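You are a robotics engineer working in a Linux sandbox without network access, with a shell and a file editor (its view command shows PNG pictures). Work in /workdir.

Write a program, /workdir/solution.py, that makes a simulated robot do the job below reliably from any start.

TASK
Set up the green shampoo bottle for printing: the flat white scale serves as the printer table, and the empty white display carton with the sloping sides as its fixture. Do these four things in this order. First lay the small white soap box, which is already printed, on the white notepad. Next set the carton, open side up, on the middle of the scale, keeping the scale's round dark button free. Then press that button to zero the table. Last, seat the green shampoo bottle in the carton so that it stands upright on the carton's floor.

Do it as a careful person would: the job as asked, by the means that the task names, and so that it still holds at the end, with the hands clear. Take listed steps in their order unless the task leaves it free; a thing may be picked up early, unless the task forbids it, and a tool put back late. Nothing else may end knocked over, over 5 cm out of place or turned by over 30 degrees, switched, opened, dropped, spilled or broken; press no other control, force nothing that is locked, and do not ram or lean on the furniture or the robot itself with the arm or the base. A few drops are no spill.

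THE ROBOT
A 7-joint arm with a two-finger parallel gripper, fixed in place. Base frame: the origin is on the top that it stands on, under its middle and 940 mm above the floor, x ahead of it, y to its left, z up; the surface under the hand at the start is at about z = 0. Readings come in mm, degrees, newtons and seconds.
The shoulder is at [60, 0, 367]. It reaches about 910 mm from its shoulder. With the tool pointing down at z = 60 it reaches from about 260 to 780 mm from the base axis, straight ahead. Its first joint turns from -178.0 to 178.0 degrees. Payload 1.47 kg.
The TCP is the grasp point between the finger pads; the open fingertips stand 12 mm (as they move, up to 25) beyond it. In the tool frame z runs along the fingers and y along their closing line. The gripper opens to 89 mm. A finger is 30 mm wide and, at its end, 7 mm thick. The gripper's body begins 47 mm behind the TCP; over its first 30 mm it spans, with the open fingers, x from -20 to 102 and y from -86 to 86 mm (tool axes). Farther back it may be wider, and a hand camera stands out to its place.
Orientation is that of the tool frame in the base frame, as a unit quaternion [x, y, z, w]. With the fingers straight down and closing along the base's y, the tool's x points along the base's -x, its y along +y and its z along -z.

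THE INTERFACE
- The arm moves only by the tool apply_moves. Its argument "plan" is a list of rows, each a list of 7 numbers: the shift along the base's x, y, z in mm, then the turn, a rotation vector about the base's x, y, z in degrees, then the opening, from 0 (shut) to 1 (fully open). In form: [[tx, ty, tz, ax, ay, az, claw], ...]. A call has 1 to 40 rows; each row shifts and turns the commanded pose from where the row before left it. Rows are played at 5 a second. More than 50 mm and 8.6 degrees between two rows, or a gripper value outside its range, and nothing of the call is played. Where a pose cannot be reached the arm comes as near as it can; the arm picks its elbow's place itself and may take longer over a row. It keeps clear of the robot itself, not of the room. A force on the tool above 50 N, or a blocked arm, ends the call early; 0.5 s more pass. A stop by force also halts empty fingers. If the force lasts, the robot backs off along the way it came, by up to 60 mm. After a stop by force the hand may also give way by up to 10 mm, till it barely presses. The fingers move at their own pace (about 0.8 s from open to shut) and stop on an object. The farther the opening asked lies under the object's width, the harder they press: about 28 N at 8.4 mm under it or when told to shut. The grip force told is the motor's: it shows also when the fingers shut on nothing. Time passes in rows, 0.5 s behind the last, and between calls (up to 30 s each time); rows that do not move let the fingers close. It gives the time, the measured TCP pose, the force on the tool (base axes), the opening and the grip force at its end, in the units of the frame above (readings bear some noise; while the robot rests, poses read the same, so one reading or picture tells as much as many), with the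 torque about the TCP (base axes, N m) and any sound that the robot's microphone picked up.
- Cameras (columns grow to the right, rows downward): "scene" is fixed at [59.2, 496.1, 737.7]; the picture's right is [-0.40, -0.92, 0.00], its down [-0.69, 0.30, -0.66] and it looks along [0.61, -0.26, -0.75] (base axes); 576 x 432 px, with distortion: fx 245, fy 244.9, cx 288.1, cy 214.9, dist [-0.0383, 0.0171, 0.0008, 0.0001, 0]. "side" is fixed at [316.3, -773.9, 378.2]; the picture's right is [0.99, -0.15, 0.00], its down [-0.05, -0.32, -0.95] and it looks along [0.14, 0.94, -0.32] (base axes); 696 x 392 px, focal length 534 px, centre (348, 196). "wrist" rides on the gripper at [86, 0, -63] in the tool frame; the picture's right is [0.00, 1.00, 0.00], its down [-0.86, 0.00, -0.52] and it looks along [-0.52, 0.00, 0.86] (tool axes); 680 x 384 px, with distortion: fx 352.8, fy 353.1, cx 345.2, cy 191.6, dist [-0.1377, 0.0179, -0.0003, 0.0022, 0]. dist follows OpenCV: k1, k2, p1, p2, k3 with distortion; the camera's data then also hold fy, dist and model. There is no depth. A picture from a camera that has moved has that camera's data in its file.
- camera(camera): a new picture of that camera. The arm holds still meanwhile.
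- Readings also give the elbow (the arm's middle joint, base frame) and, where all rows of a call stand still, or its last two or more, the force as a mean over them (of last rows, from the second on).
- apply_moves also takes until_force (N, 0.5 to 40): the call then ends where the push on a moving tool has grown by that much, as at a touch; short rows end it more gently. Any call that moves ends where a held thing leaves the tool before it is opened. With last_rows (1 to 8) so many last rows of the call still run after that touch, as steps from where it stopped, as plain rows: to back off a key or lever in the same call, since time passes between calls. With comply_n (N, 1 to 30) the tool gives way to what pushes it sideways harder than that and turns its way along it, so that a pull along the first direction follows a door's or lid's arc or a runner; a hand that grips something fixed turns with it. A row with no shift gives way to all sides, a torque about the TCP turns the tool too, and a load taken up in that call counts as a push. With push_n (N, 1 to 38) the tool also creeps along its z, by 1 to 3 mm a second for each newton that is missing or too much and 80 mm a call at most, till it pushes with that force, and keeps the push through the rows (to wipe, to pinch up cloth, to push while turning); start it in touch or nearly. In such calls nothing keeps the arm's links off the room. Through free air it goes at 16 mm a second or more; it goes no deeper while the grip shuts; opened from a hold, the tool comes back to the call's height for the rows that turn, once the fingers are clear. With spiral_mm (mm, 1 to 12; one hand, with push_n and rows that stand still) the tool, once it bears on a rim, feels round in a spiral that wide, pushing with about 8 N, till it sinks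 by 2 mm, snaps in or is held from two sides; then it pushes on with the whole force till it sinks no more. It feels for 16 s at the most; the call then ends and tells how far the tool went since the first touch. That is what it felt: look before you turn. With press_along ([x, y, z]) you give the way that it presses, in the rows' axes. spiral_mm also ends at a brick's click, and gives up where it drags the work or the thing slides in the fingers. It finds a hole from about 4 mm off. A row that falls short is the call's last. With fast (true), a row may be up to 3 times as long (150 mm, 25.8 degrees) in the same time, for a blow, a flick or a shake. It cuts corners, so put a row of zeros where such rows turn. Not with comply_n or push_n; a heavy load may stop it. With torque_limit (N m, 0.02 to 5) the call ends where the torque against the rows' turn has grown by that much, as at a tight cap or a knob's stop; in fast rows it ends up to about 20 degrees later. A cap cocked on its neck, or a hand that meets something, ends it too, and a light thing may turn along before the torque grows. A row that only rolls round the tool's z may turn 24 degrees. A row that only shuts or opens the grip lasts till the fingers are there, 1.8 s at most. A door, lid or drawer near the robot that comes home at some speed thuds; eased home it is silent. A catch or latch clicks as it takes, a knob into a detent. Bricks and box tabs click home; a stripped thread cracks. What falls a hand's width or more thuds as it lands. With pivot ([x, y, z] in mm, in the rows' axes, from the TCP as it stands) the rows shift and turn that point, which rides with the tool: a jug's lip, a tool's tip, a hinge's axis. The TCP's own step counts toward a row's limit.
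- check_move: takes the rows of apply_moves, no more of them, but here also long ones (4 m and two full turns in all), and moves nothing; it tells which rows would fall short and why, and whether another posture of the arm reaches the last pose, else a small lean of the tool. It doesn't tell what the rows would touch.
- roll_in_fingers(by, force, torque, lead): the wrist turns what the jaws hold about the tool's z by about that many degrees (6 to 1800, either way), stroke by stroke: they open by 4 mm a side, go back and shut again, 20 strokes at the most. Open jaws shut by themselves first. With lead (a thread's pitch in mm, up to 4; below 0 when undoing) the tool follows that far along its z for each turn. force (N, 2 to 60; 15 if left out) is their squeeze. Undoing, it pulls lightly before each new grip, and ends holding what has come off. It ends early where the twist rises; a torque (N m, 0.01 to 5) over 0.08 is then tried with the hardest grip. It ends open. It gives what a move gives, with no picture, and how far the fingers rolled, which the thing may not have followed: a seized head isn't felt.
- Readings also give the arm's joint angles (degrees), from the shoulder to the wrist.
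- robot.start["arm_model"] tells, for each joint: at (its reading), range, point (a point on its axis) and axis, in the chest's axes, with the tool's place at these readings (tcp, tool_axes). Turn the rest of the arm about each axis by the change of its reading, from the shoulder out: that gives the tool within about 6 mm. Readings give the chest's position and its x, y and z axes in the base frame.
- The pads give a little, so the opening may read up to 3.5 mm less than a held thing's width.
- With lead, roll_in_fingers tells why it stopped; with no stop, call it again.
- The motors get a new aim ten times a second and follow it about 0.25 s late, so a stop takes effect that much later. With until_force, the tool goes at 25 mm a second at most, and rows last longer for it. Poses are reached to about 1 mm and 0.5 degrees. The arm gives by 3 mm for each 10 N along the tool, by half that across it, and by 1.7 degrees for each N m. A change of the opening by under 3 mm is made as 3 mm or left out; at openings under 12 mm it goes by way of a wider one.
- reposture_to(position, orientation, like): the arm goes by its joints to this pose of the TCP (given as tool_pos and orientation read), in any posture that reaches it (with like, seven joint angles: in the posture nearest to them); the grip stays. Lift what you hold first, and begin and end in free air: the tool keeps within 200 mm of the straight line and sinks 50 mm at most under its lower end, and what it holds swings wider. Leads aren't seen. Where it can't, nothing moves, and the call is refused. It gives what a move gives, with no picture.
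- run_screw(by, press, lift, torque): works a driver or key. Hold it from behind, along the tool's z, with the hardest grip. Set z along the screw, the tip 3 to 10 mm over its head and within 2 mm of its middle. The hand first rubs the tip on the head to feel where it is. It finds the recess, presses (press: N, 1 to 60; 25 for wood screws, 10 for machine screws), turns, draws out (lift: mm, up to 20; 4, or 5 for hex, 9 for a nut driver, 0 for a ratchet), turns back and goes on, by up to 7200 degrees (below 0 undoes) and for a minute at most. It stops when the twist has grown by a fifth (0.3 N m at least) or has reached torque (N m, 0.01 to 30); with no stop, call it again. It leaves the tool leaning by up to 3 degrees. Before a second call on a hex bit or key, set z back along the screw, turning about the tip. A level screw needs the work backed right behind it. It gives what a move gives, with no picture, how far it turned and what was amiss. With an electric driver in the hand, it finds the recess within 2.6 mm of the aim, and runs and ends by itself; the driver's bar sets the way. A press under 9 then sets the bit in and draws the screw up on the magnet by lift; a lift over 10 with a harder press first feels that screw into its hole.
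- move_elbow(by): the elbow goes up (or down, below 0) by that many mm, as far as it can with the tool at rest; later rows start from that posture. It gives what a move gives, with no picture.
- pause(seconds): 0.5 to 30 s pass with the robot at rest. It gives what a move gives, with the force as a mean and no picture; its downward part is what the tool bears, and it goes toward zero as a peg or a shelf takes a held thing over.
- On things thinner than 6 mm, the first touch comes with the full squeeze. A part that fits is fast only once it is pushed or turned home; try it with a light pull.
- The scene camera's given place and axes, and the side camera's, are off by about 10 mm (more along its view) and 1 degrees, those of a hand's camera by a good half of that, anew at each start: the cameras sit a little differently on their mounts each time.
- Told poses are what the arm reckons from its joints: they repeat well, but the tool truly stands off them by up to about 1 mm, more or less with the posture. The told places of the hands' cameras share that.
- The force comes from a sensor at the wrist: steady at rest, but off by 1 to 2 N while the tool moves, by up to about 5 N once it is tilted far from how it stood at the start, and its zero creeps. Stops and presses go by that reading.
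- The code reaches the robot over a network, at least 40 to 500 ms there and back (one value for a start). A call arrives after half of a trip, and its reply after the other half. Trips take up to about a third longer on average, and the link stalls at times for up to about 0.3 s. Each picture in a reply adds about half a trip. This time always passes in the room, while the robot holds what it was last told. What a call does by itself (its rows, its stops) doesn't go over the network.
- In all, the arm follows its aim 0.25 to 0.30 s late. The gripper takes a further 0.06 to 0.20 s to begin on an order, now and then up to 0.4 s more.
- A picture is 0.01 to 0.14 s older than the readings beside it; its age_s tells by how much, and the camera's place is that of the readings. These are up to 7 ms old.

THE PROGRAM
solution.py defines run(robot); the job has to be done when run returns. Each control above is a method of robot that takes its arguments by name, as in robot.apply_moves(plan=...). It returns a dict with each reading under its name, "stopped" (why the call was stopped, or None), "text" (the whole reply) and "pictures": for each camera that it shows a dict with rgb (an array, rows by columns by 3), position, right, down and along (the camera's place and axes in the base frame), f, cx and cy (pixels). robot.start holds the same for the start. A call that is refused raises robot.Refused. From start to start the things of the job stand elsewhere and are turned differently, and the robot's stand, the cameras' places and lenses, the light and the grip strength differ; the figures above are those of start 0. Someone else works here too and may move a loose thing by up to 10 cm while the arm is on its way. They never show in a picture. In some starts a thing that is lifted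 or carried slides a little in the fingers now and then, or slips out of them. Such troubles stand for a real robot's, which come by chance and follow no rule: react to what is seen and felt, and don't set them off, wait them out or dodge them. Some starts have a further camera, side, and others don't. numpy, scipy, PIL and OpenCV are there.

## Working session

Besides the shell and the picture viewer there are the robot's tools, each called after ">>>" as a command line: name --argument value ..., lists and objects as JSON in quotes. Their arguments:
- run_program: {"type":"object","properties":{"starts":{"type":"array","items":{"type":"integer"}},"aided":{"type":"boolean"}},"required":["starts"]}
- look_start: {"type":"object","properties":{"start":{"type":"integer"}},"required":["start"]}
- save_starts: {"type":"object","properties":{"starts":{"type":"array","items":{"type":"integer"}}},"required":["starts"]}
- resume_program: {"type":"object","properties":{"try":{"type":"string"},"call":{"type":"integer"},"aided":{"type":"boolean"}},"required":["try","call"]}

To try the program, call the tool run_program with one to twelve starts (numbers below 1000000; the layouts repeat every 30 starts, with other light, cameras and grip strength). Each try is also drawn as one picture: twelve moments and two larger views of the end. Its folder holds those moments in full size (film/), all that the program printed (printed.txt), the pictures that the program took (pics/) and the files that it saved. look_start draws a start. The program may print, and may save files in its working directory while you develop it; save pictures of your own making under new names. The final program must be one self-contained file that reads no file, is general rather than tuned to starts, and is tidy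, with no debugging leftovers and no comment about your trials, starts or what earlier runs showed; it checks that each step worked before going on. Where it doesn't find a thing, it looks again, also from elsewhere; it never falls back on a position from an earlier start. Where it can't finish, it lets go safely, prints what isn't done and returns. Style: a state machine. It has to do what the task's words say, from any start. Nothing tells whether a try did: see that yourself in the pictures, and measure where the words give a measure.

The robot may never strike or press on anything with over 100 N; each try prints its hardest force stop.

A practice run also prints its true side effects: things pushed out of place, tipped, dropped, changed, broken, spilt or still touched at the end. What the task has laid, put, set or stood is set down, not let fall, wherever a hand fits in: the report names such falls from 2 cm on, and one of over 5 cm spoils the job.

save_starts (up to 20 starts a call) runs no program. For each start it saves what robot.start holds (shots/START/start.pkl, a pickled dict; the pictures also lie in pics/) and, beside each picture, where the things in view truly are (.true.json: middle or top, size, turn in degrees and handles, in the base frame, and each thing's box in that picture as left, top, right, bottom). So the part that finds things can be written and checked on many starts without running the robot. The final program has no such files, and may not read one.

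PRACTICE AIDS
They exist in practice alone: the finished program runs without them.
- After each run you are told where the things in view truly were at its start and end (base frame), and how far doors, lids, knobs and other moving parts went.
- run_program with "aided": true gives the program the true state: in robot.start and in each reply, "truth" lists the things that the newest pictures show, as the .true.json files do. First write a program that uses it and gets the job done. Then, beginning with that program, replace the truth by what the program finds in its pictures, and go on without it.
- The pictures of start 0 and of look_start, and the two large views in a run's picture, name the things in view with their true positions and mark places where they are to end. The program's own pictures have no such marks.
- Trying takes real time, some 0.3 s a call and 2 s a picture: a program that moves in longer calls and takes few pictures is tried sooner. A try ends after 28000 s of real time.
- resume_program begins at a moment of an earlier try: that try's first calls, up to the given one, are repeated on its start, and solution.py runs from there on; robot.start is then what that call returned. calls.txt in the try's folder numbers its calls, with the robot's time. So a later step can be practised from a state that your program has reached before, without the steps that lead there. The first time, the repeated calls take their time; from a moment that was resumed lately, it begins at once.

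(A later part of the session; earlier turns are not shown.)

```bash
cd /workdir && cmp solution.py dev/solution_048.py && echo same && wc -l solution.py
```

```text
same
1767 solution.py
```

>>> run_program --starts '[348345,178309,418115,669871]'

```text
start 348345: the program ran to its end; ended at 363 s after 196 calls; force stops 0; side effects: none; picture: runs/049_start348345/film.png
truly, at the start (base frame, mm): soap box middle [248.0, -200.0, 35.0], turned -90.0 degrees; returns pad middle [199.0, 122.0, 3.0], turned 69.0 degrees; display carton middle [490.0, -273.0, 48.0], turned -26.0 degrees; kitchen scale pan top [248.0, -200.0, 18.0], turned -90.0 degrees; kitchen scale tare button middle [144.0, -255.0, 19.0], slid to -0.0 (shut 0.0, open 2.0); shampoo bottle middle [546.0, -517.0, 91.0], turned 85.0 degrees; black cloth mask pack middle [466.0, 208.0, 27.0], turned 9.0 degrees; kids mask pack middle [487.0, 172.0, 6.0], turned 76.0 degrees; pink and green mask pack middle [510.0, 205.0, 22.0], turned 106.0 degrees; kids mask pack middle [532.0, 352.0, 45.0], turned 26.0 degrees; kids mask pack middle [512.0, 399.0, 67.0], turned 97.0 degrees; black cloth mask pack middle [503.0, 386.0, 31.0], turned 58.0 degrees; kids mask pack middle [538.0, 406.0, 57.0], turned 89.0 degrees
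truly, at the end (base frame, mm): soap box middle [197.0, 121.0, 23.0], turned 159.0 degrees; returns pad middle [199.0, 122.0, 3.0], turned 69.0 degrees; display carton middle [248.0, -201.0, 65.0], turned 0.0 degrees; kitchen scale pan top [248.0, -200.0, 18.0], turned -90.0 degrees; kitchen scale tare button middle [144.0, -255.0, 19.0], slid to -0.0 (shut 0.0, open 2.0); shampoo bottle middle [249.0, -200.0, 112.0], turned 145.0 degrees; display carton top [248.0, -201.0, 21.0], turned 0.0 degrees; spray bottle trigger middle [244.0, -496.0, 225.0], turned to -0.0 degrees (shut 0.0, open 20.0); spray bottle middle [280.0, -490.0, 135.0], turned 10.0 degrees; sponge middle [195.0, -395.0, 16.0]
truly, parts that move: kitchen scale tare button slides from 0 (shut) to 2 (open) mm: -0 at the start, -0 to 1.7 on the way, -0 at the end; spray bottle trigger turns from 0 (shut) to 20 (open) degrees: -0 at the start, -0 to -0 on the way, -0 at the end; barcode scanner trigger turns from 0 (shut) to 12 (open) degrees: -0 at the start, -0 to -0 on the way, -0 at the end
CARRY: no way to carry the soap box
Done.

start 178309: the program ran to its end; ended at 329 s after 169 calls; force stops 0; side effects: none; picture: runs/049_start178309/film.png
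truly, at the start (base frame, mm): soap box middle [494.0, -143.0, 35.0], turned -45.0 degrees; returns pad middle [262.0, 51.0, 3.0], turned -154.0 degrees; display carton middle [619.0, 120.0, 48.0], turned 73.0 degrees; kitchen scale pan top [494.0, -143.0, 18.0], turned -45.0 degrees; kitchen scale tare button middle [459.0, -255.0, 19.0], slid to -0.0 (shut 0.0, open 2.0); shampoo bottle middle [802.0, -111.0, 91.0], turned -23.0 degrees; display carton top [619.0, 120.0, 3.0], turned 73.0 degrees; black cloth mask pack middle [359.0, 300.0, 27.0], turned 54.0 degrees; pink and green mask pack middle [393.0, 329.0, 22.0], turned 151.0 degrees; kids mask pack middle [399.0, 289.0, 6.0], turned 121.0 degrees; kids mask pack middle [304.0, 449.0, 45.0], turned 71.0 degrees; kids mask pack middle [257.0, 468.0, 67.0], turned 142.0 degrees; kids mask pack middle [270.0, 490.0, 57.0], turned 134.0 degrees; black cloth mask pack middle [259.0, 452.0, 31.0], turned 103.0 degrees; kids mask pack middle [298.0, 494.0, 21.0], turned 55.0 degrees; purple and pink mask pack middle [114.0, 472.0, 23.0], turned 68.0 degrees
truly, at the end (base frame, mm): soap box middle [261.0, 52.0, 23.0], turned -65.0 degrees; returns pad middle [262.0, 51.0, 3.0], turned -154.0 degrees; display carton middle [496.0, -146.0, 65.0], turned 45.0 degrees; kitchen scale pan top [494.0, -143.0, 18.0], turned -45.0 degrees; kitchen scale tare button middle [459.0, -255.0, 19.0], slid to -0.0 (shut 0.0, open 2.0); shampoo bottle middle [495.0, -145.0, 112.0], turned 22.0 degrees; display carton top [496.0, -146.0, 21.0], turned 45.0 degrees; spray bottle trigger middle [700.0, -355.0, 225.0], turned to -0.0 degrees (shut 0.0, open 20.0)
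truly, parts that move: kitchen scale tare button slides from 0 (shut) to 2 (open) mm: -0 at the start, -0 to 1.6 on the way, -0 at the end; spray bottle trigger turns from 0 (shut) to 20 (open) degrees: -0 at the start, -0 to -0 on the way, -0 at the end; barcode scanner trigger turns from 0 (shut) to 12 (open) degrees: -0 at the start, -0 to -0 on the way, -0 at the end
Done.

start 418115: the program ran to its end; ended at 419 s after 219 calls; force stops 0; side effects: none; picture: runs/049_start418115/film.png
truly, at the start (base frame, mm): soap box middle [248.0, -300.0, 35.0], turned -90.0 degrees; returns pad middle [239.0, 158.0, 3.0], turned -160.0 degrees; display carton middle [519.0, -201.0, 48.0], turned 49.0 degrees; kitchen scale pan top [248.0, -300.0, 18.0], turned -90.0 degrees; kitchen scale tare button middle [144.0, -355.0, 19.0], slid to -0.0 (shut 0.0, open 2.0); shampoo bottle middle [537.0, -496.0, 91.0], turned 64.0 degrees; display carton top [519.0, -201.0, 3.0], turned 49.0 degrees; kids mask pack middle [487.0, 72.0, 6.0], turned 76.0 degrees; black cloth mask pack middle [466.0, 108.0, 27.0], turned 9.0 degrees; pink and green mask pack middle [510.0, 105.0, 22.0], turned 106.0 degrees; kitchen scale middle [230.0, -300.0, 9.0], turned -90.0 degrees
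truly, at the end (base frame, mm): soap box middle [240.0, 160.0, 23.0], turned 20.0 degrees; returns pad middle [239.0, 158.0, 3.0], turned -160.0 degrees; display carton middle [247.0, -300.0, 65.0], turned 0.0 degrees; kitchen scale pan top [248.0, -300.0, 18.0], turned -90.0 degrees; kitchen scale tare button middle [144.0, -355.0, 19.0], slid to -0.0 (shut 0.0, open 2.0); shampoo bottle middle [245.0, -301.0, 112.0], turned -4.0 degrees; display carton top [247.0, -300.0, 21.0], turned 0.0 degrees
truly, parts that move: kitchen scale tare button slides from 0 (shut) to 2 (open) mm: -0 at the start, -0 to 1.6 on the way, -0 at the end; spray bottle trigger turns from 0 (shut) to 20 (open) degrees: -0 at the start, -0 to -0 on the way, -0 at the end; barcode scanner trigger turns from 0 (shut) to 12 (open) degrees: -0 at the start, -0 to -0 on the way, -0 at the end
CARRY: stopped in row 17: the held thing left the tool; the commanded pose is now the measured one
CARRY: stopped in row 5: the held thing left the tool; the commanded pose is now the measured one
Done.

start 669871: the program ran to its end; ended at 421 s after 209 calls; force stops 0; side effects: none; picture: runs/049_start669871/film.png
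truly, at the start (base frame, mm): soap box middle [494.0, -143.0, 35.0], turned -45.0 degrees; returns pad middle [240.0, 27.0, 3.0], turned -152.0 degrees; display carton middle [664.0, 50.0, 48.0], turned 133.0 degrees; kitchen scale pan top [494.0, -143.0, 18.0], turned -45.0 degrees; kitchen scale tare button middle [459.0, -255.0, 19.0], slid to -0.0 (shut 0.0, open 2.0); shampoo bottle middle [842.0, -33.0, 91.0], turned -22.0 degrees; black cloth mask pack middle [359.0, 300.0, 27.0], turned 54.0 degrees; kids mask pack middle [399.0, 289.0, 6.0], turned 121.0 degrees; pink and green mask pack middle [393.0, 329.0, 22.0], turned 151.0 degrees; kids mask pack middle [304.0, 449.0, 45.0], turned 71.0 degrees; kids mask pack middle [257.0, 468.0, 67.0], turned 142.0 degrees; black cloth mask pack middle [259.0, 452.0, 31.0], turned 103.0 degrees; kids mask pack middle [270.0, 490.0, 57.0], turned 134.0 degrees; kitchen scale middle [481.0, -155.0, 9.0], turned -45.0 degrees; kids mask pack middle [298.0, 494.0, 21.0], turned 55.0 degrees
truly, at the end (base frame, mm): soap box middle [241.0, 28.0, 23.0], turned -62.0 degrees; returns pad middle [240.0, 27.0, 3.0], turned -152.0 degrees; display carton middle [493.0, -143.0, 65.0], turned 45.0 degrees; kitchen scale pan top [494.0, -143.0, 18.0], turned -45.0 degrees; kitchen scale tare button middle [459.0, -255.0, 19.0], slid to -0.0 (shut 0.0, open 2.0); shampoo bottle middle [495.0, -147.0, 112.0], turned 38.0 degrees; display carton top [493.0, -143.0, 21.0], turned 45.0 degrees; spray bottle trigger middle [700.0, -355.0, 225.0], turned to -0.0 degrees (shut 0.0, open 20.0)
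truly, parts that move: kitchen scale tare button slides from 0 (shut) to 2 (open) mm: -0 at the start, -0 to 1.6 on the way, -0 at the end; spray bottle trigger turns from 0 (shut) to 20 (open) degrees: -0 at the start, -0 to -0 on the way, -0 at the end
APPROACH: the carton has been moved
CARRY: stopped in row 11: the held thing left the tool; the commanded pose is now the measured one
Done.
```

View /workdir/runs/049_start418115/film.png

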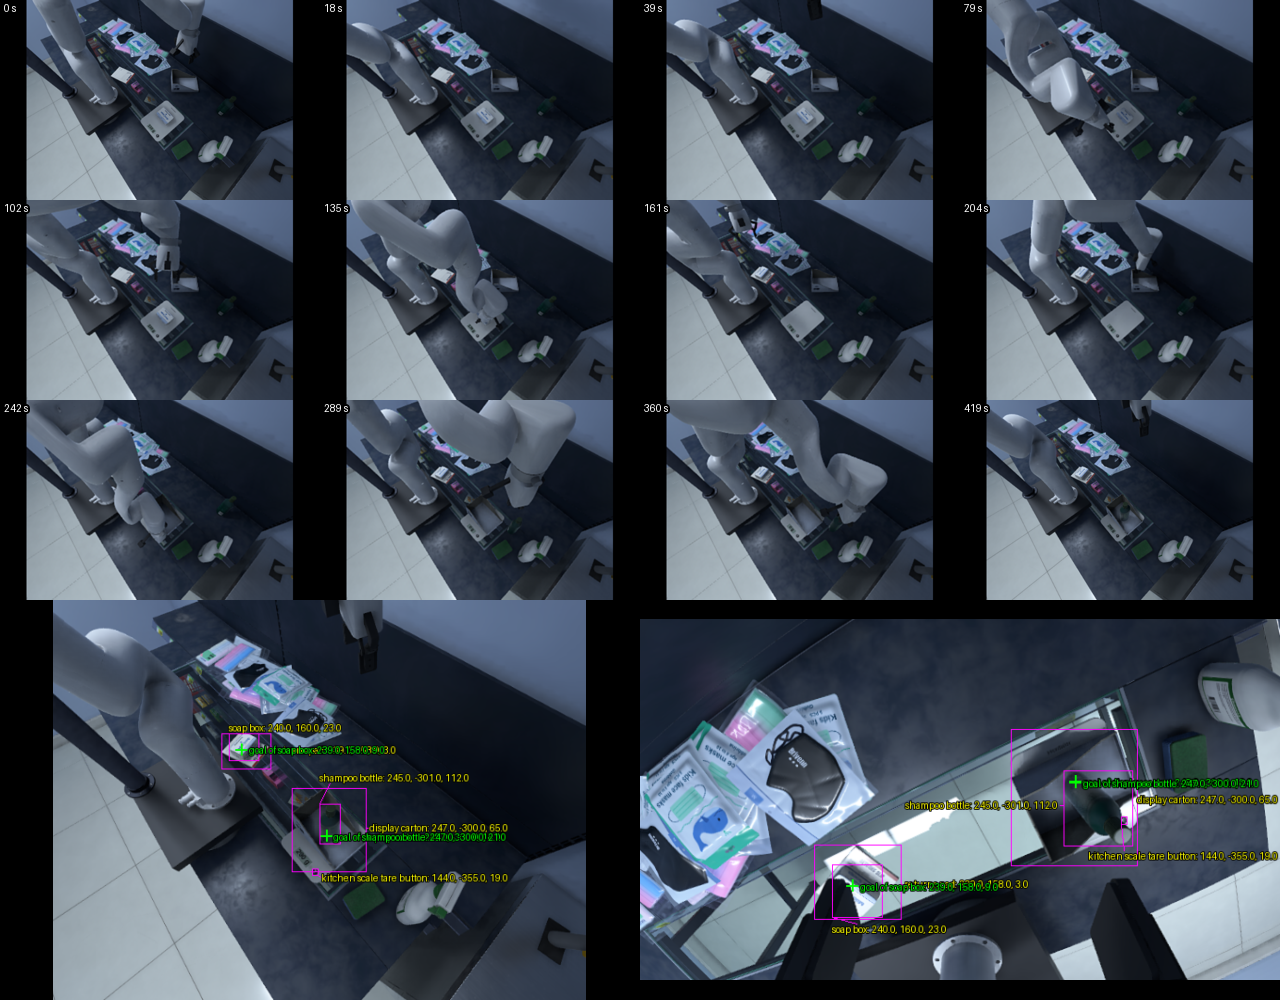

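View /workdir/runs/049_start348345/film.png

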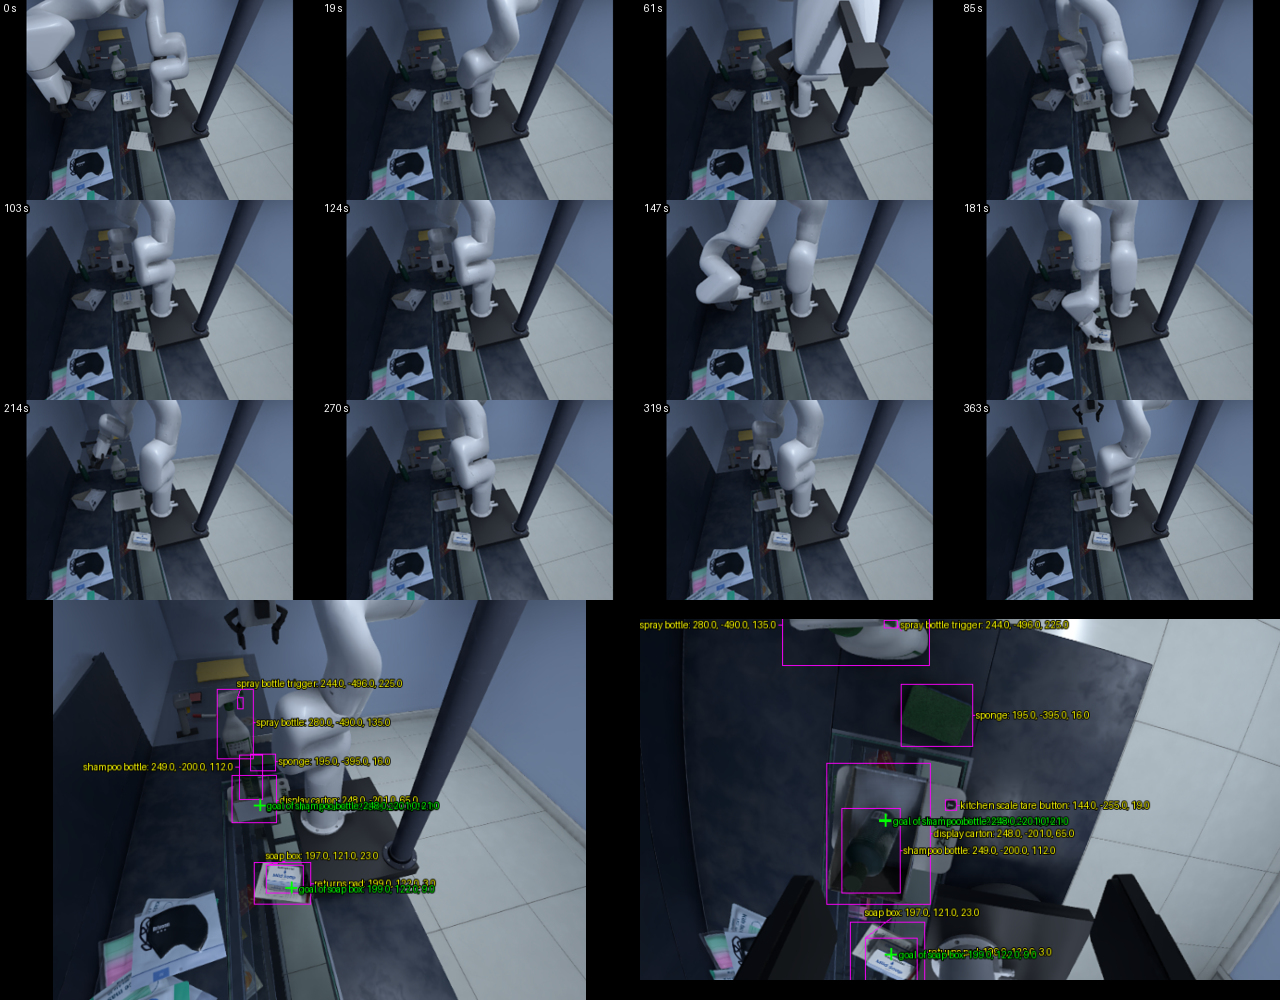

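```bash
cd /workdir && for s in 348345 418115 669871; do echo == $s; cat runs/049_start$s/printed.txt; grep -n -i "left the tool\|thud\|sound" runs/049_start$s/calls.txt | cut -c1-260; done; ls runs/049_start418115 runs/049_start418115/film
```

```text
== 348345
CARRY: no way to carry the soap box
Done.
== 418115
CARRY: stopped in row 17: the held thing left the tool; the commanded pose is now the measured one
CARRY: stopped in row 5: the held thing left the tool; the commanded pose is now the measured one
Done.
== 669871
APPROACH: the carton has been moved
CARRY: stopped in row 11: the held thing left the tool; the commanded pose is now the measured one
Done.
runs/049_start418115:
calls.txt
film
film.png
pics
printed.txt
solution.py

runs/049_start418115/film:
00_0s.png
01_18s.png
02_39s.png
03_79s.png
04_102s.png
05_135s.png
06_161s.png
07_204s.png
08_242s.png
09_289s.png
10_360s.png
11_419s.png
```

```bash
cd /workdir && head -5 runs/049_start418115/calls.txt | cut -c1-300; for s in 418115 669871 348345; do echo == $s; cut -c1-200 runs/049_start$s/calls.txt | grep -n -i "stop\|left" | head -30; done
```

```text
1 2.5 s apply_moves
2 2.9 s check_move
3 7.6 s apply_moves
4 10.0 s reposture_to
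5 10.3 s camera
== 418115
== 669871
== 348345
```

>>> run_program --starts '[77487,101207,837352,556779]'

```text
start 77487: the simulator could not run this start; take another

start 101207: the program ran to its end; ended at 308 s after 165 calls; force stops 0; side effects: none; picture: runs/050_start101207/film.png
truly, at the start (base frame, mm): soap box middle [529.0, -390.0, 35.0], turned -45.0 degrees; returns pad middle [141.0, -341.0, 3.0], turned 147.0 degrees; display carton middle [604.0, -103.0, 48.0], turned -157.0 degrees; kitchen scale pan top [529.0, -390.0, 18.0], turned -45.0 degrees; kitchen scale tare button middle [494.0, -503.0, 19.0], slid to -0.0 (shut 0.0, open 2.0); shampoo bottle middle [670.0, -301.0, 91.0], turned -139.0 degrees; display carton top [604.0, -103.0, 3.0], turned -157.0 degrees; kitchen scale middle [516.0, -403.0, 9.0], turned -45.0 degrees
truly, at the end (base frame, mm): soap box middle [140.0, -342.0, 23.0], turned -123.0 degrees; returns pad middle [141.0, -342.0, 3.0], turned 147.0 degrees; display carton middle [529.0, -388.0, 65.0], turned -135.0 degrees; kitchen scale pan top [529.0, -390.0, 18.0], turned -45.0 degrees; kitchen scale tare button middle [494.0, -503.0, 19.0], slid to -0.0 (shut 0.0, open 2.0); shampoo bottle middle [529.0, -387.0, 112.0], turned -138.0 degrees; display carton top [529.0, -388.0, 21.0], turned -135.0 degrees
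truly, parts that move: kitchen scale tare button slides from 0 (shut) to 2 (open) mm: -0 at the start, -0 to 1.3 on the way, -0 at the end; spray bottle trigger turns from 0 (shut) to 20 (open) degrees: -0 at the start, -0 to -0 on the way, -0 at the end
Done.

start 837352: the program ran to its end; ended at 359 s after 170 calls; force stops 0; side effects: none; picture: runs/050_start837352/film.png
truly, at the start (base frame, mm): soap box middle [458.0, -107.0, 35.0], turned -45.0 degrees; returns pad middle [208.0, 154.0, 3.0], turned -148.0 degrees; display carton middle [690.0, 67.0, 48.0], turned -147.0 degrees; kitchen scale pan top [458.0, -107.0, 18.0], turned -45.0 degrees; kitchen scale tare button middle [424.0, -220.0, 19.0], slid to -0.0 (shut 0.0, open 2.0); shampoo bottle middle [754.0, -175.0, 91.0], turned 143.0 degrees; display carton top [690.0, 67.0, 3.0], turned -147.0 degrees; kitchen scale middle [446.0, -120.0, 9.0], turned -45.0 degrees; spray bottle trigger middle [665.0, -320.0, 225.0], turned to -0.0 degrees (shut 0.0, open 20.0); sponge middle [559.0, -283.0, 16.0]; spray bottle middle [686.0, -290.0, 135.0], turned 55.0 degrees
truly, at the end (base frame, mm): soap box middle [208.0, 153.0, 23.0], turned 31.0 degrees; returns pad middle [208.0, 154.0, 3.0], turned -148.0 degrees; display carton middle [457.0, -108.0, 65.0], turned 45.0 degrees; kitchen scale pan top [458.0, -107.0, 18.0], turned -45.0 degrees; kitchen scale tare button middle [424.0, -220.0, 19.0], slid to -0.0 (shut 0.0, open 2.0); shampoo bottle middle [456.0, -109.0, 112.0], turned 69.0 degrees; display carton top [457.0, -108.0, 21.0], turned 45.0 degrees; spray bottle trigger middle [665.0, -320.0, 225.0], turned to -0.0 degrees (shut 0.0, open 20.0)
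truly, parts that move: kitchen scale tare button slides from 0 (shut) to 2 (open) mm: -0 at the start, -0 to 1.6 on the way, -0 at the end; spray bottle trigger turns from 0 (shut) to 20 (open) degrees: -0 at the start, -0 to -0 on the way, -0 at the end; barcode scanner trigger turns from 0 (shut) to 12 (open) degrees: -0 at the start, -0 to -0 on the way, -0 at the end
Done.

start 556779: the program ran to its end; ended at 325 s after 170 calls; force stops 0; side effects: none; picture: runs/050_start556779/film.png
truly, at the start (base frame, mm): soap box middle [550.0, 98.0, 35.0], turned 0.0 degrees; returns pad middle [286.0, -140.0, 3.0], turned 0.0 degrees; display carton middle [393.0, 319.0, 48.0], turned 81.0 degrees; kitchen scale pan top [550.0, 98.0, 18.0], turned 0.0 degrees; kitchen scale tare button middle [605.0, -6.0, 19.0], slid to -0.0 (shut 0.0, open 2.0); shampoo bottle middle [758.0, 255.0, 91.0], turned -101.0 degrees; kitchen scale middle [550.0, 80.0, 9.0], turned 0.0 degrees
truly, at the end (base frame, mm): soap box middle [285.0, -143.0, 23.0], turned -90.0 degrees; returns pad middle [286.0, -140.0, 3.0], turned 0.0 degrees; display carton middle [550.0, 98.0, 65.0], turned 90.0 degrees; kitchen scale pan top [550.0, 98.0, 18.0], turned 0.0 degrees; kitchen scale tare button middle [605.0, -6.0, 19.0], slid to -0.0 (shut 0.0, open 2.0); shampoo bottle middle [553.0, 97.0, 112.0], turned -146.0 degrees; display carton top [550.0, 98.0, 21.0], turned 90.0 degrees
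truly, parts that move: kitchen scale tare button slides from 0 (shut) to 2 (open) mm: -0 at the start, -0 to 1.6 on the way, -0 at the end; spray bottle trigger turns from 0 (shut) to 20 (open) degrees: -0 at the start, -0 to -0 on the way, -0 at the end
Done.
```

View /workdir/runs/050_start101207/film.png

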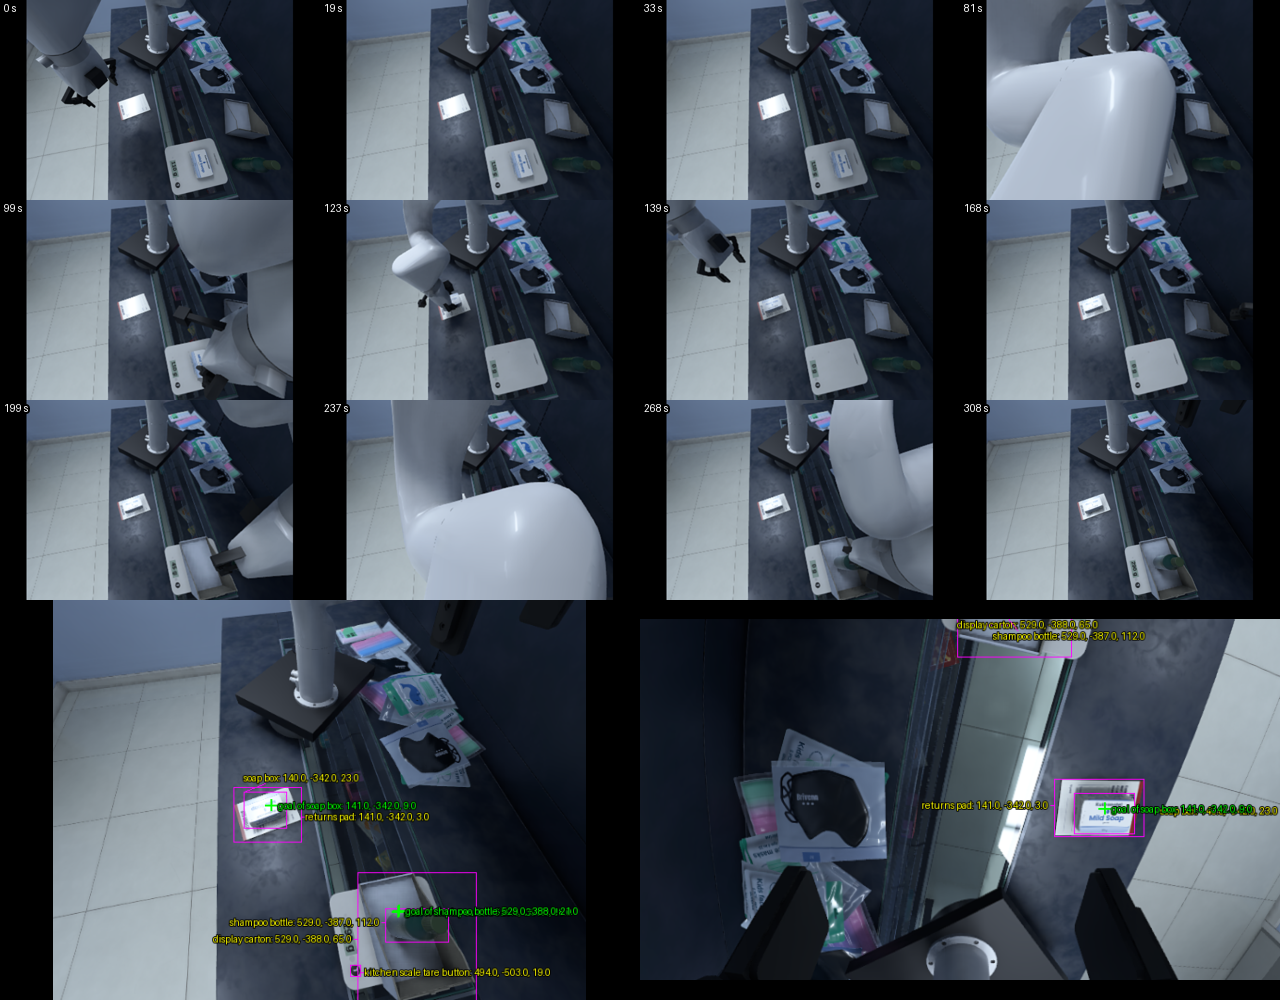

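```bash
cd /workdir && grep -n -i "button\|tare\|display" solution.py | cut -c1-170
```

```text
260:    button, button_radius = (55.0, -86.0, 21.0), 8.8
261:    display, display_size = (0.0, -86.0, 18.0), (61.5, 23.5)
263:             Cue("edge", 0.25, rectangle(display, *display_size, step=7)),
264:             Cue("edge", 0.15, circle(np.subtract(button, (0, 0, 1.5)), button_radius)))
348:        beside = self.outline.distance(local(seat, SCALE.button) * (1, 1, 0)) - SCALE.button_radius
1006:    """Whether the scale's display shows "0 g" in the view."""
1008:    points = transform(scale, np.dstack([xs, ys, 0 * xs]) + SCALE.display)
1364:        """Poses of the shut hand that just touch the scale's button, each with its way out."""
1365:        button = transform(self.room[SCALE], [SCALE.button])[0]
1370:            poses.append(shifted(pose, button - pose[:3, :3] @ contact))
1375:            way = self.way_out(poses[i], postures[i], 0.0, SCALE, button) if np.isfinite(costs[i]) else None
1384:         SCALE: "press the scale's button",
1558:        """Press the scale's button and read the display."""
1567:            raise Setback("no clear way to the scale's button")
1623:        display, views = transform(self.room[SCALE], [SCALE.display])[0], [self.eyes.view()]
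1627:            views.append(self.look(SCALE, display, 250, views))
```

```bash
cd /workdir && sed -n 1000,1030p solution.py && sed -n 1555,1590p solution.py && sed -n 1615,1635p solution.py; sed -n 105,135p runs/050_start101207/calls.txt; ls runs/050_start101207/pics | grep png | tr '\n' ' '
```

```text
        x = least_squares(misfit, x, loss="soft_l1", f_scale=0.7).x
        mount, scale = unpack(x)
    return (mount, scale) if Match(SCALE, scale, views, STAND)(scale[None], 1.8)[0] > SCALE.convincing else None


def reads_zero(view, scale):
    """Whether the scale's display shows "0 g" in the view."""
    xs, ys = np.meshgrid(np.arange(-28, 28.1, 0.5), np.arange(-9, 9.6, 0.5))
    points = transform(scale, np.dstack([xs, ys, 0 * xs]) + SCALE.display)
    ink = -view.sample(view.rgb, view.project(points)).mean(axis=2)
    zero = 4 * np.abs(np.hypot((xs + 9.7) / 3.9, (ys - 2.0) / 6.3) - 1)
    bowl = 4 * np.abs(np.hypot((xs - 8.3) / 3.8, (ys - 0.5) / 4.8) - 1)
    stem = np.hypot(xs - 12.3, np.maximum(np.abs(ys + 0.5) - 5.5, 0))
    tail = np.hypot(np.maximum(np.abs(xs - 8.5) - 2.5, 0), ys + 8)
    drawn = np.float32(np.exp(-(np.min([zero, bowl, stem, tail], axis=0) / 1.6) ** 2))
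    ink, drawn = (image - blurred(image, 8) for image in (ink, drawn))
    return cv2.matchTemplate(ink, drawn[2:-2, 3:-3], cv2.TM_CCOEFF_NORMED).max() > 0.6


class Eyes:
    """Keeps the room up to date from the wrist camera's pictures."""

    AHEAD, ALL_ROUND = np.array([500.0, 0.0, 0.0]), (680.0, 880.0)      # a search of the whole counter
    NEARBY = (140.0, 140.0)
    ENOUGH_COVER = 0.45

    def __init__(self, mover, room, base):
        self.mover, self.room, self.base = mover, room, base
        self.mount = np.eye(4)

    def view(self):
        return State.CHOOSE

    def zero(self):
        """Press the scale's button and read the display."""
        mover = self.mover
        if self.tries[SCALE] > 1:
            self.locate(CARTON)
            self.locate(SCALE)
        if self.drop_undone():
            return State.CHOOSE
        touch, way = next(self.planner.presses(mover.joints), (None, None))
        if touch is None or not self.travel(way[-1], 0.0):
            raise Setback("no clear way to the scale's button")
        in_scale = np.linalg.inv(self.room[SCALE]) @ touch
        self.confirm(SCALE, CARTON)
        touch = self.room[SCALE] @ in_scale
        self.engaged = True
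        mover.ease([way[0], shifted(touch, (0, 0, 8))])
        mover.follow([shifted(touch, (0, 0, -9))], mm=1.2, until_force=min(6 + 3 * self.tries[SCALE], 18))
        mover.go([shifted(touch, (0, 0, 8)), *way], mm=15)
        self.engaged = False
        if not self.shows_zero():
            raise Setback("the scale does not show zero")
        self.done.add(SCALE)
        return State.CHOOSE

    def review(self):
        """See whether every step still holds."""
        for shape in (SOAP, CARTON):
            views = self.locate(shape)
            self.eyes.find(shape.support, views)
        self.eyes.find(BOTTLE, views)
        return State.CHOOSE if self.drop_undone() else State.RETIRE

    def recover(self):
        """Free the hand, so that the step can begin anew."""
        return max(width - 5.0, 0.4 * width) < self.mover.opening < width + 5.0

    def check_grip(self):
        self.note_load()
        if not self.grips():
            raise Setback(f"the {self.subject} has slipped out")

    def shows_zero(self):
        display, views = transform(self.room[SCALE], [SCALE.display])[0], [self.eyes.view()]
        while not self.eyes.shows_zero(views[-1]):
            if len(views) == 3:
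                return False
            views.append(self.look(SCALE, display, 250, views))
        return True

    # ---- looking

    def sweep(self, rings):
        mover = self.mover
        if mover.aim[2, 3] < 420:
            raised = shifted(mover.aim, (0, 0, min(430 - mover.aim[2, 3], 200)))
105 197.3 s check_move
106 198.7 s apply_moves
107 198.8 s camera
108 200.6 s check_move
109 203.7 s apply_moves
110 203.8 s camera
111 206.5 s check_move
112 212.1 s apply_moves
113 212.2 s camera
114 219.3 s apply_moves
115 222.9 s apply_moves
116 225.5 s apply_moves
117 225.6 s camera
118 226.4 s check_move
119 228.2 s apply_moves
120 228.3 s camera
121 229.8 s check_move
122 232.2 s apply_moves
123 232.2 s camera
124 234.1 s check_move
125 235.9 s apply_moves
126 236.0 s camera
127 237.4 s check_move
128 240.8 s apply_moves
129 240.9 s camera
130 245.5 s check_move
131 247.1 s apply_moves
132 247.2 s camera
133 251.9 s apply_moves
134 252.0 s camera
135 255.4 s apply_moves
000_scene.png 000_side.png 000_wrist.png 005_wrist.png 008_wrist.png 013_wrist.png 016_wrist.png 021_wrist.png 024_wrist.png 027_wrist.png 032_wrist.png 035_wrist.png 040_wrist.png 044_wrist.png 048_wrist.png 052_wrist.png 056_wrist.png 059_wrist.png 063_wrist.png 069_wrist.png 071_wrist.png 079_wrist.png 087_wrist.png 092_wrist.png 095_wrist.png 099_wrist.png 104_wrist.png 107_wrist.png 111_wrist.png 113_wrist.png 121_wrist.png 129_wrist.png 132_wrist.png 136_wrist.png 141_wrist.png 144_wrist.png 147_wrist.png 150_wrist.png 154_wrist.png 157_wrist.png 160_wrist.png 166_wrist.png 174_wrist.png 177_wrist.png 181_wrist.png 184_wrist.png 187_wrist.png 192_wrist.png 
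```

```bash
cd /workdir && python3 -c "
from PIL import Image, ImageDraw
names=['132','136','141','144','147','150']
W=Image.new('RGB',(680*2,384*3))
for i,n in enumerate(names):
    im=Image.open(f'runs/050_start101207/pics/{n}_wrist.png').convert('RGB')
    ImageDraw.Draw(im).text((5,5),n,fill=(255,255,0))
    W.paste(im,(680*(i%2),384*(i//2)))
W.save('dev/zero_check_101207.png')
"
```

```text
(no output)
```

View /workdir/dev/zero_check_101207.png

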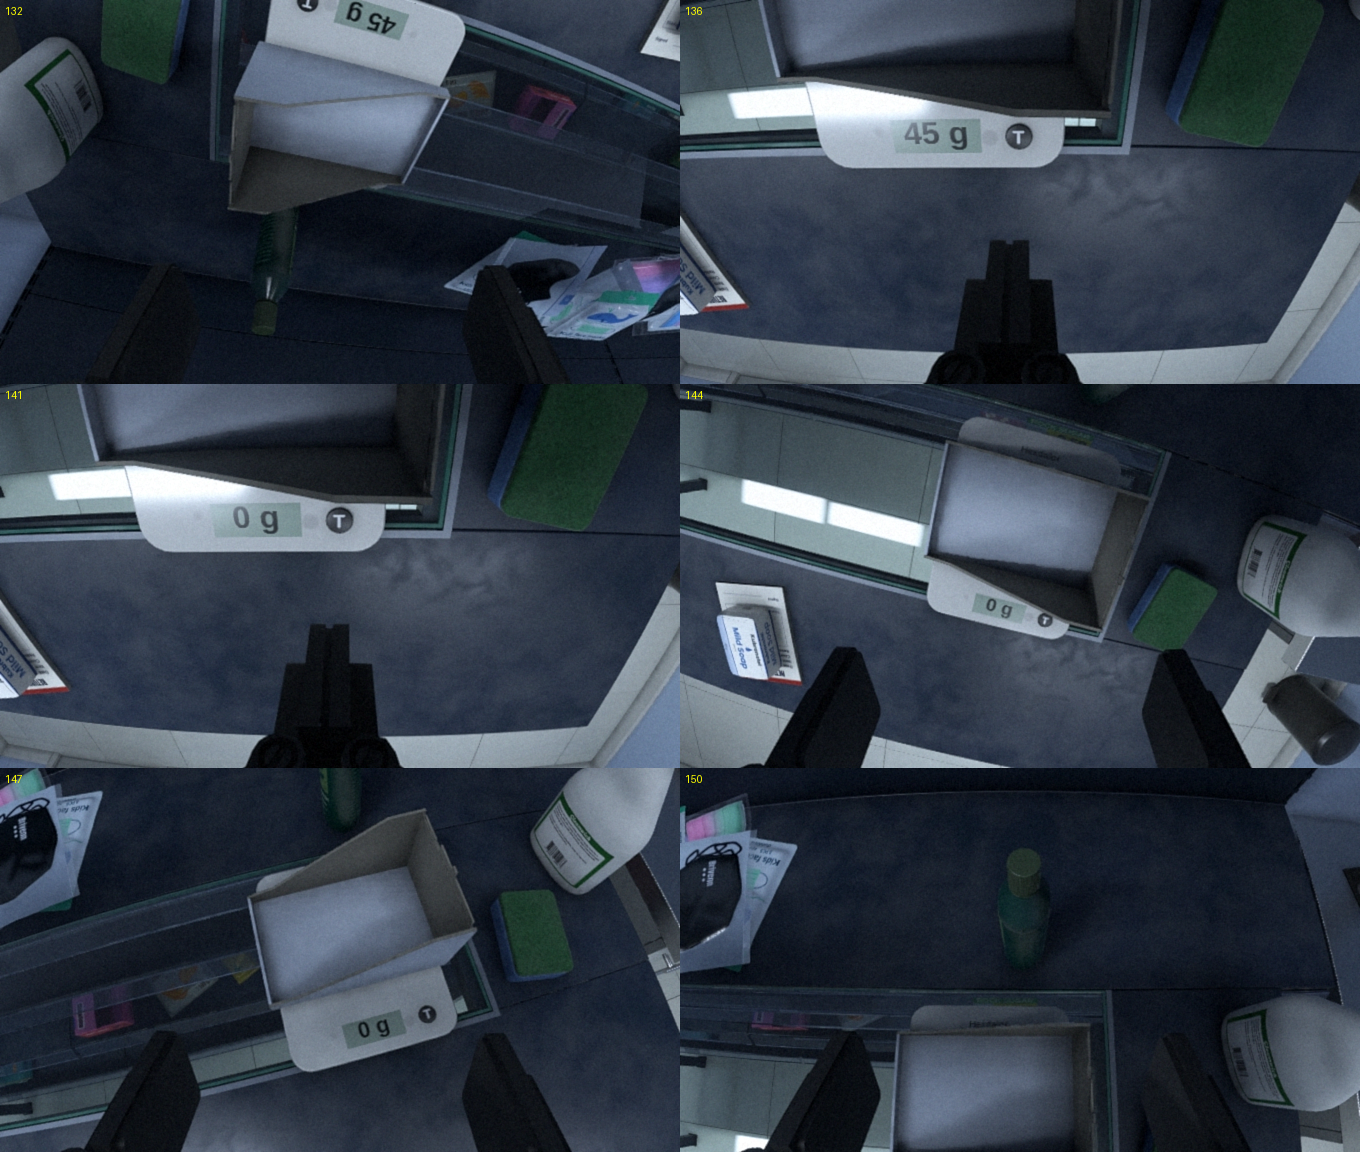

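```bash
cd /workdir && python3 -c "
from PIL import Image, ImageDraw
import glob,os
for s in ['418115','669871']:
    fs=sorted(glob.glob(f'runs/049_start{s}/pics/*_wrist.png'))[12:]
    n=len(fs); c=7; r=(n+c-1)//c
    W=Image.new('RGB',(255*c,144*r))
    for i,f in enumerate(fs):
        im=Image.open(f).convert('RGB').resize((255,144)).point(lambda v:int(255*(v/255)**0.7))
        ImageDraw.Draw(im).text((3,3),os.path.basename(f)[:3],fill=(255,255,0))
        W.paste(im,(255*(i%c),144*(i//c)))
    W.save(f'dev/sheet_{s}.png')
"
```

```text
(no output)
```

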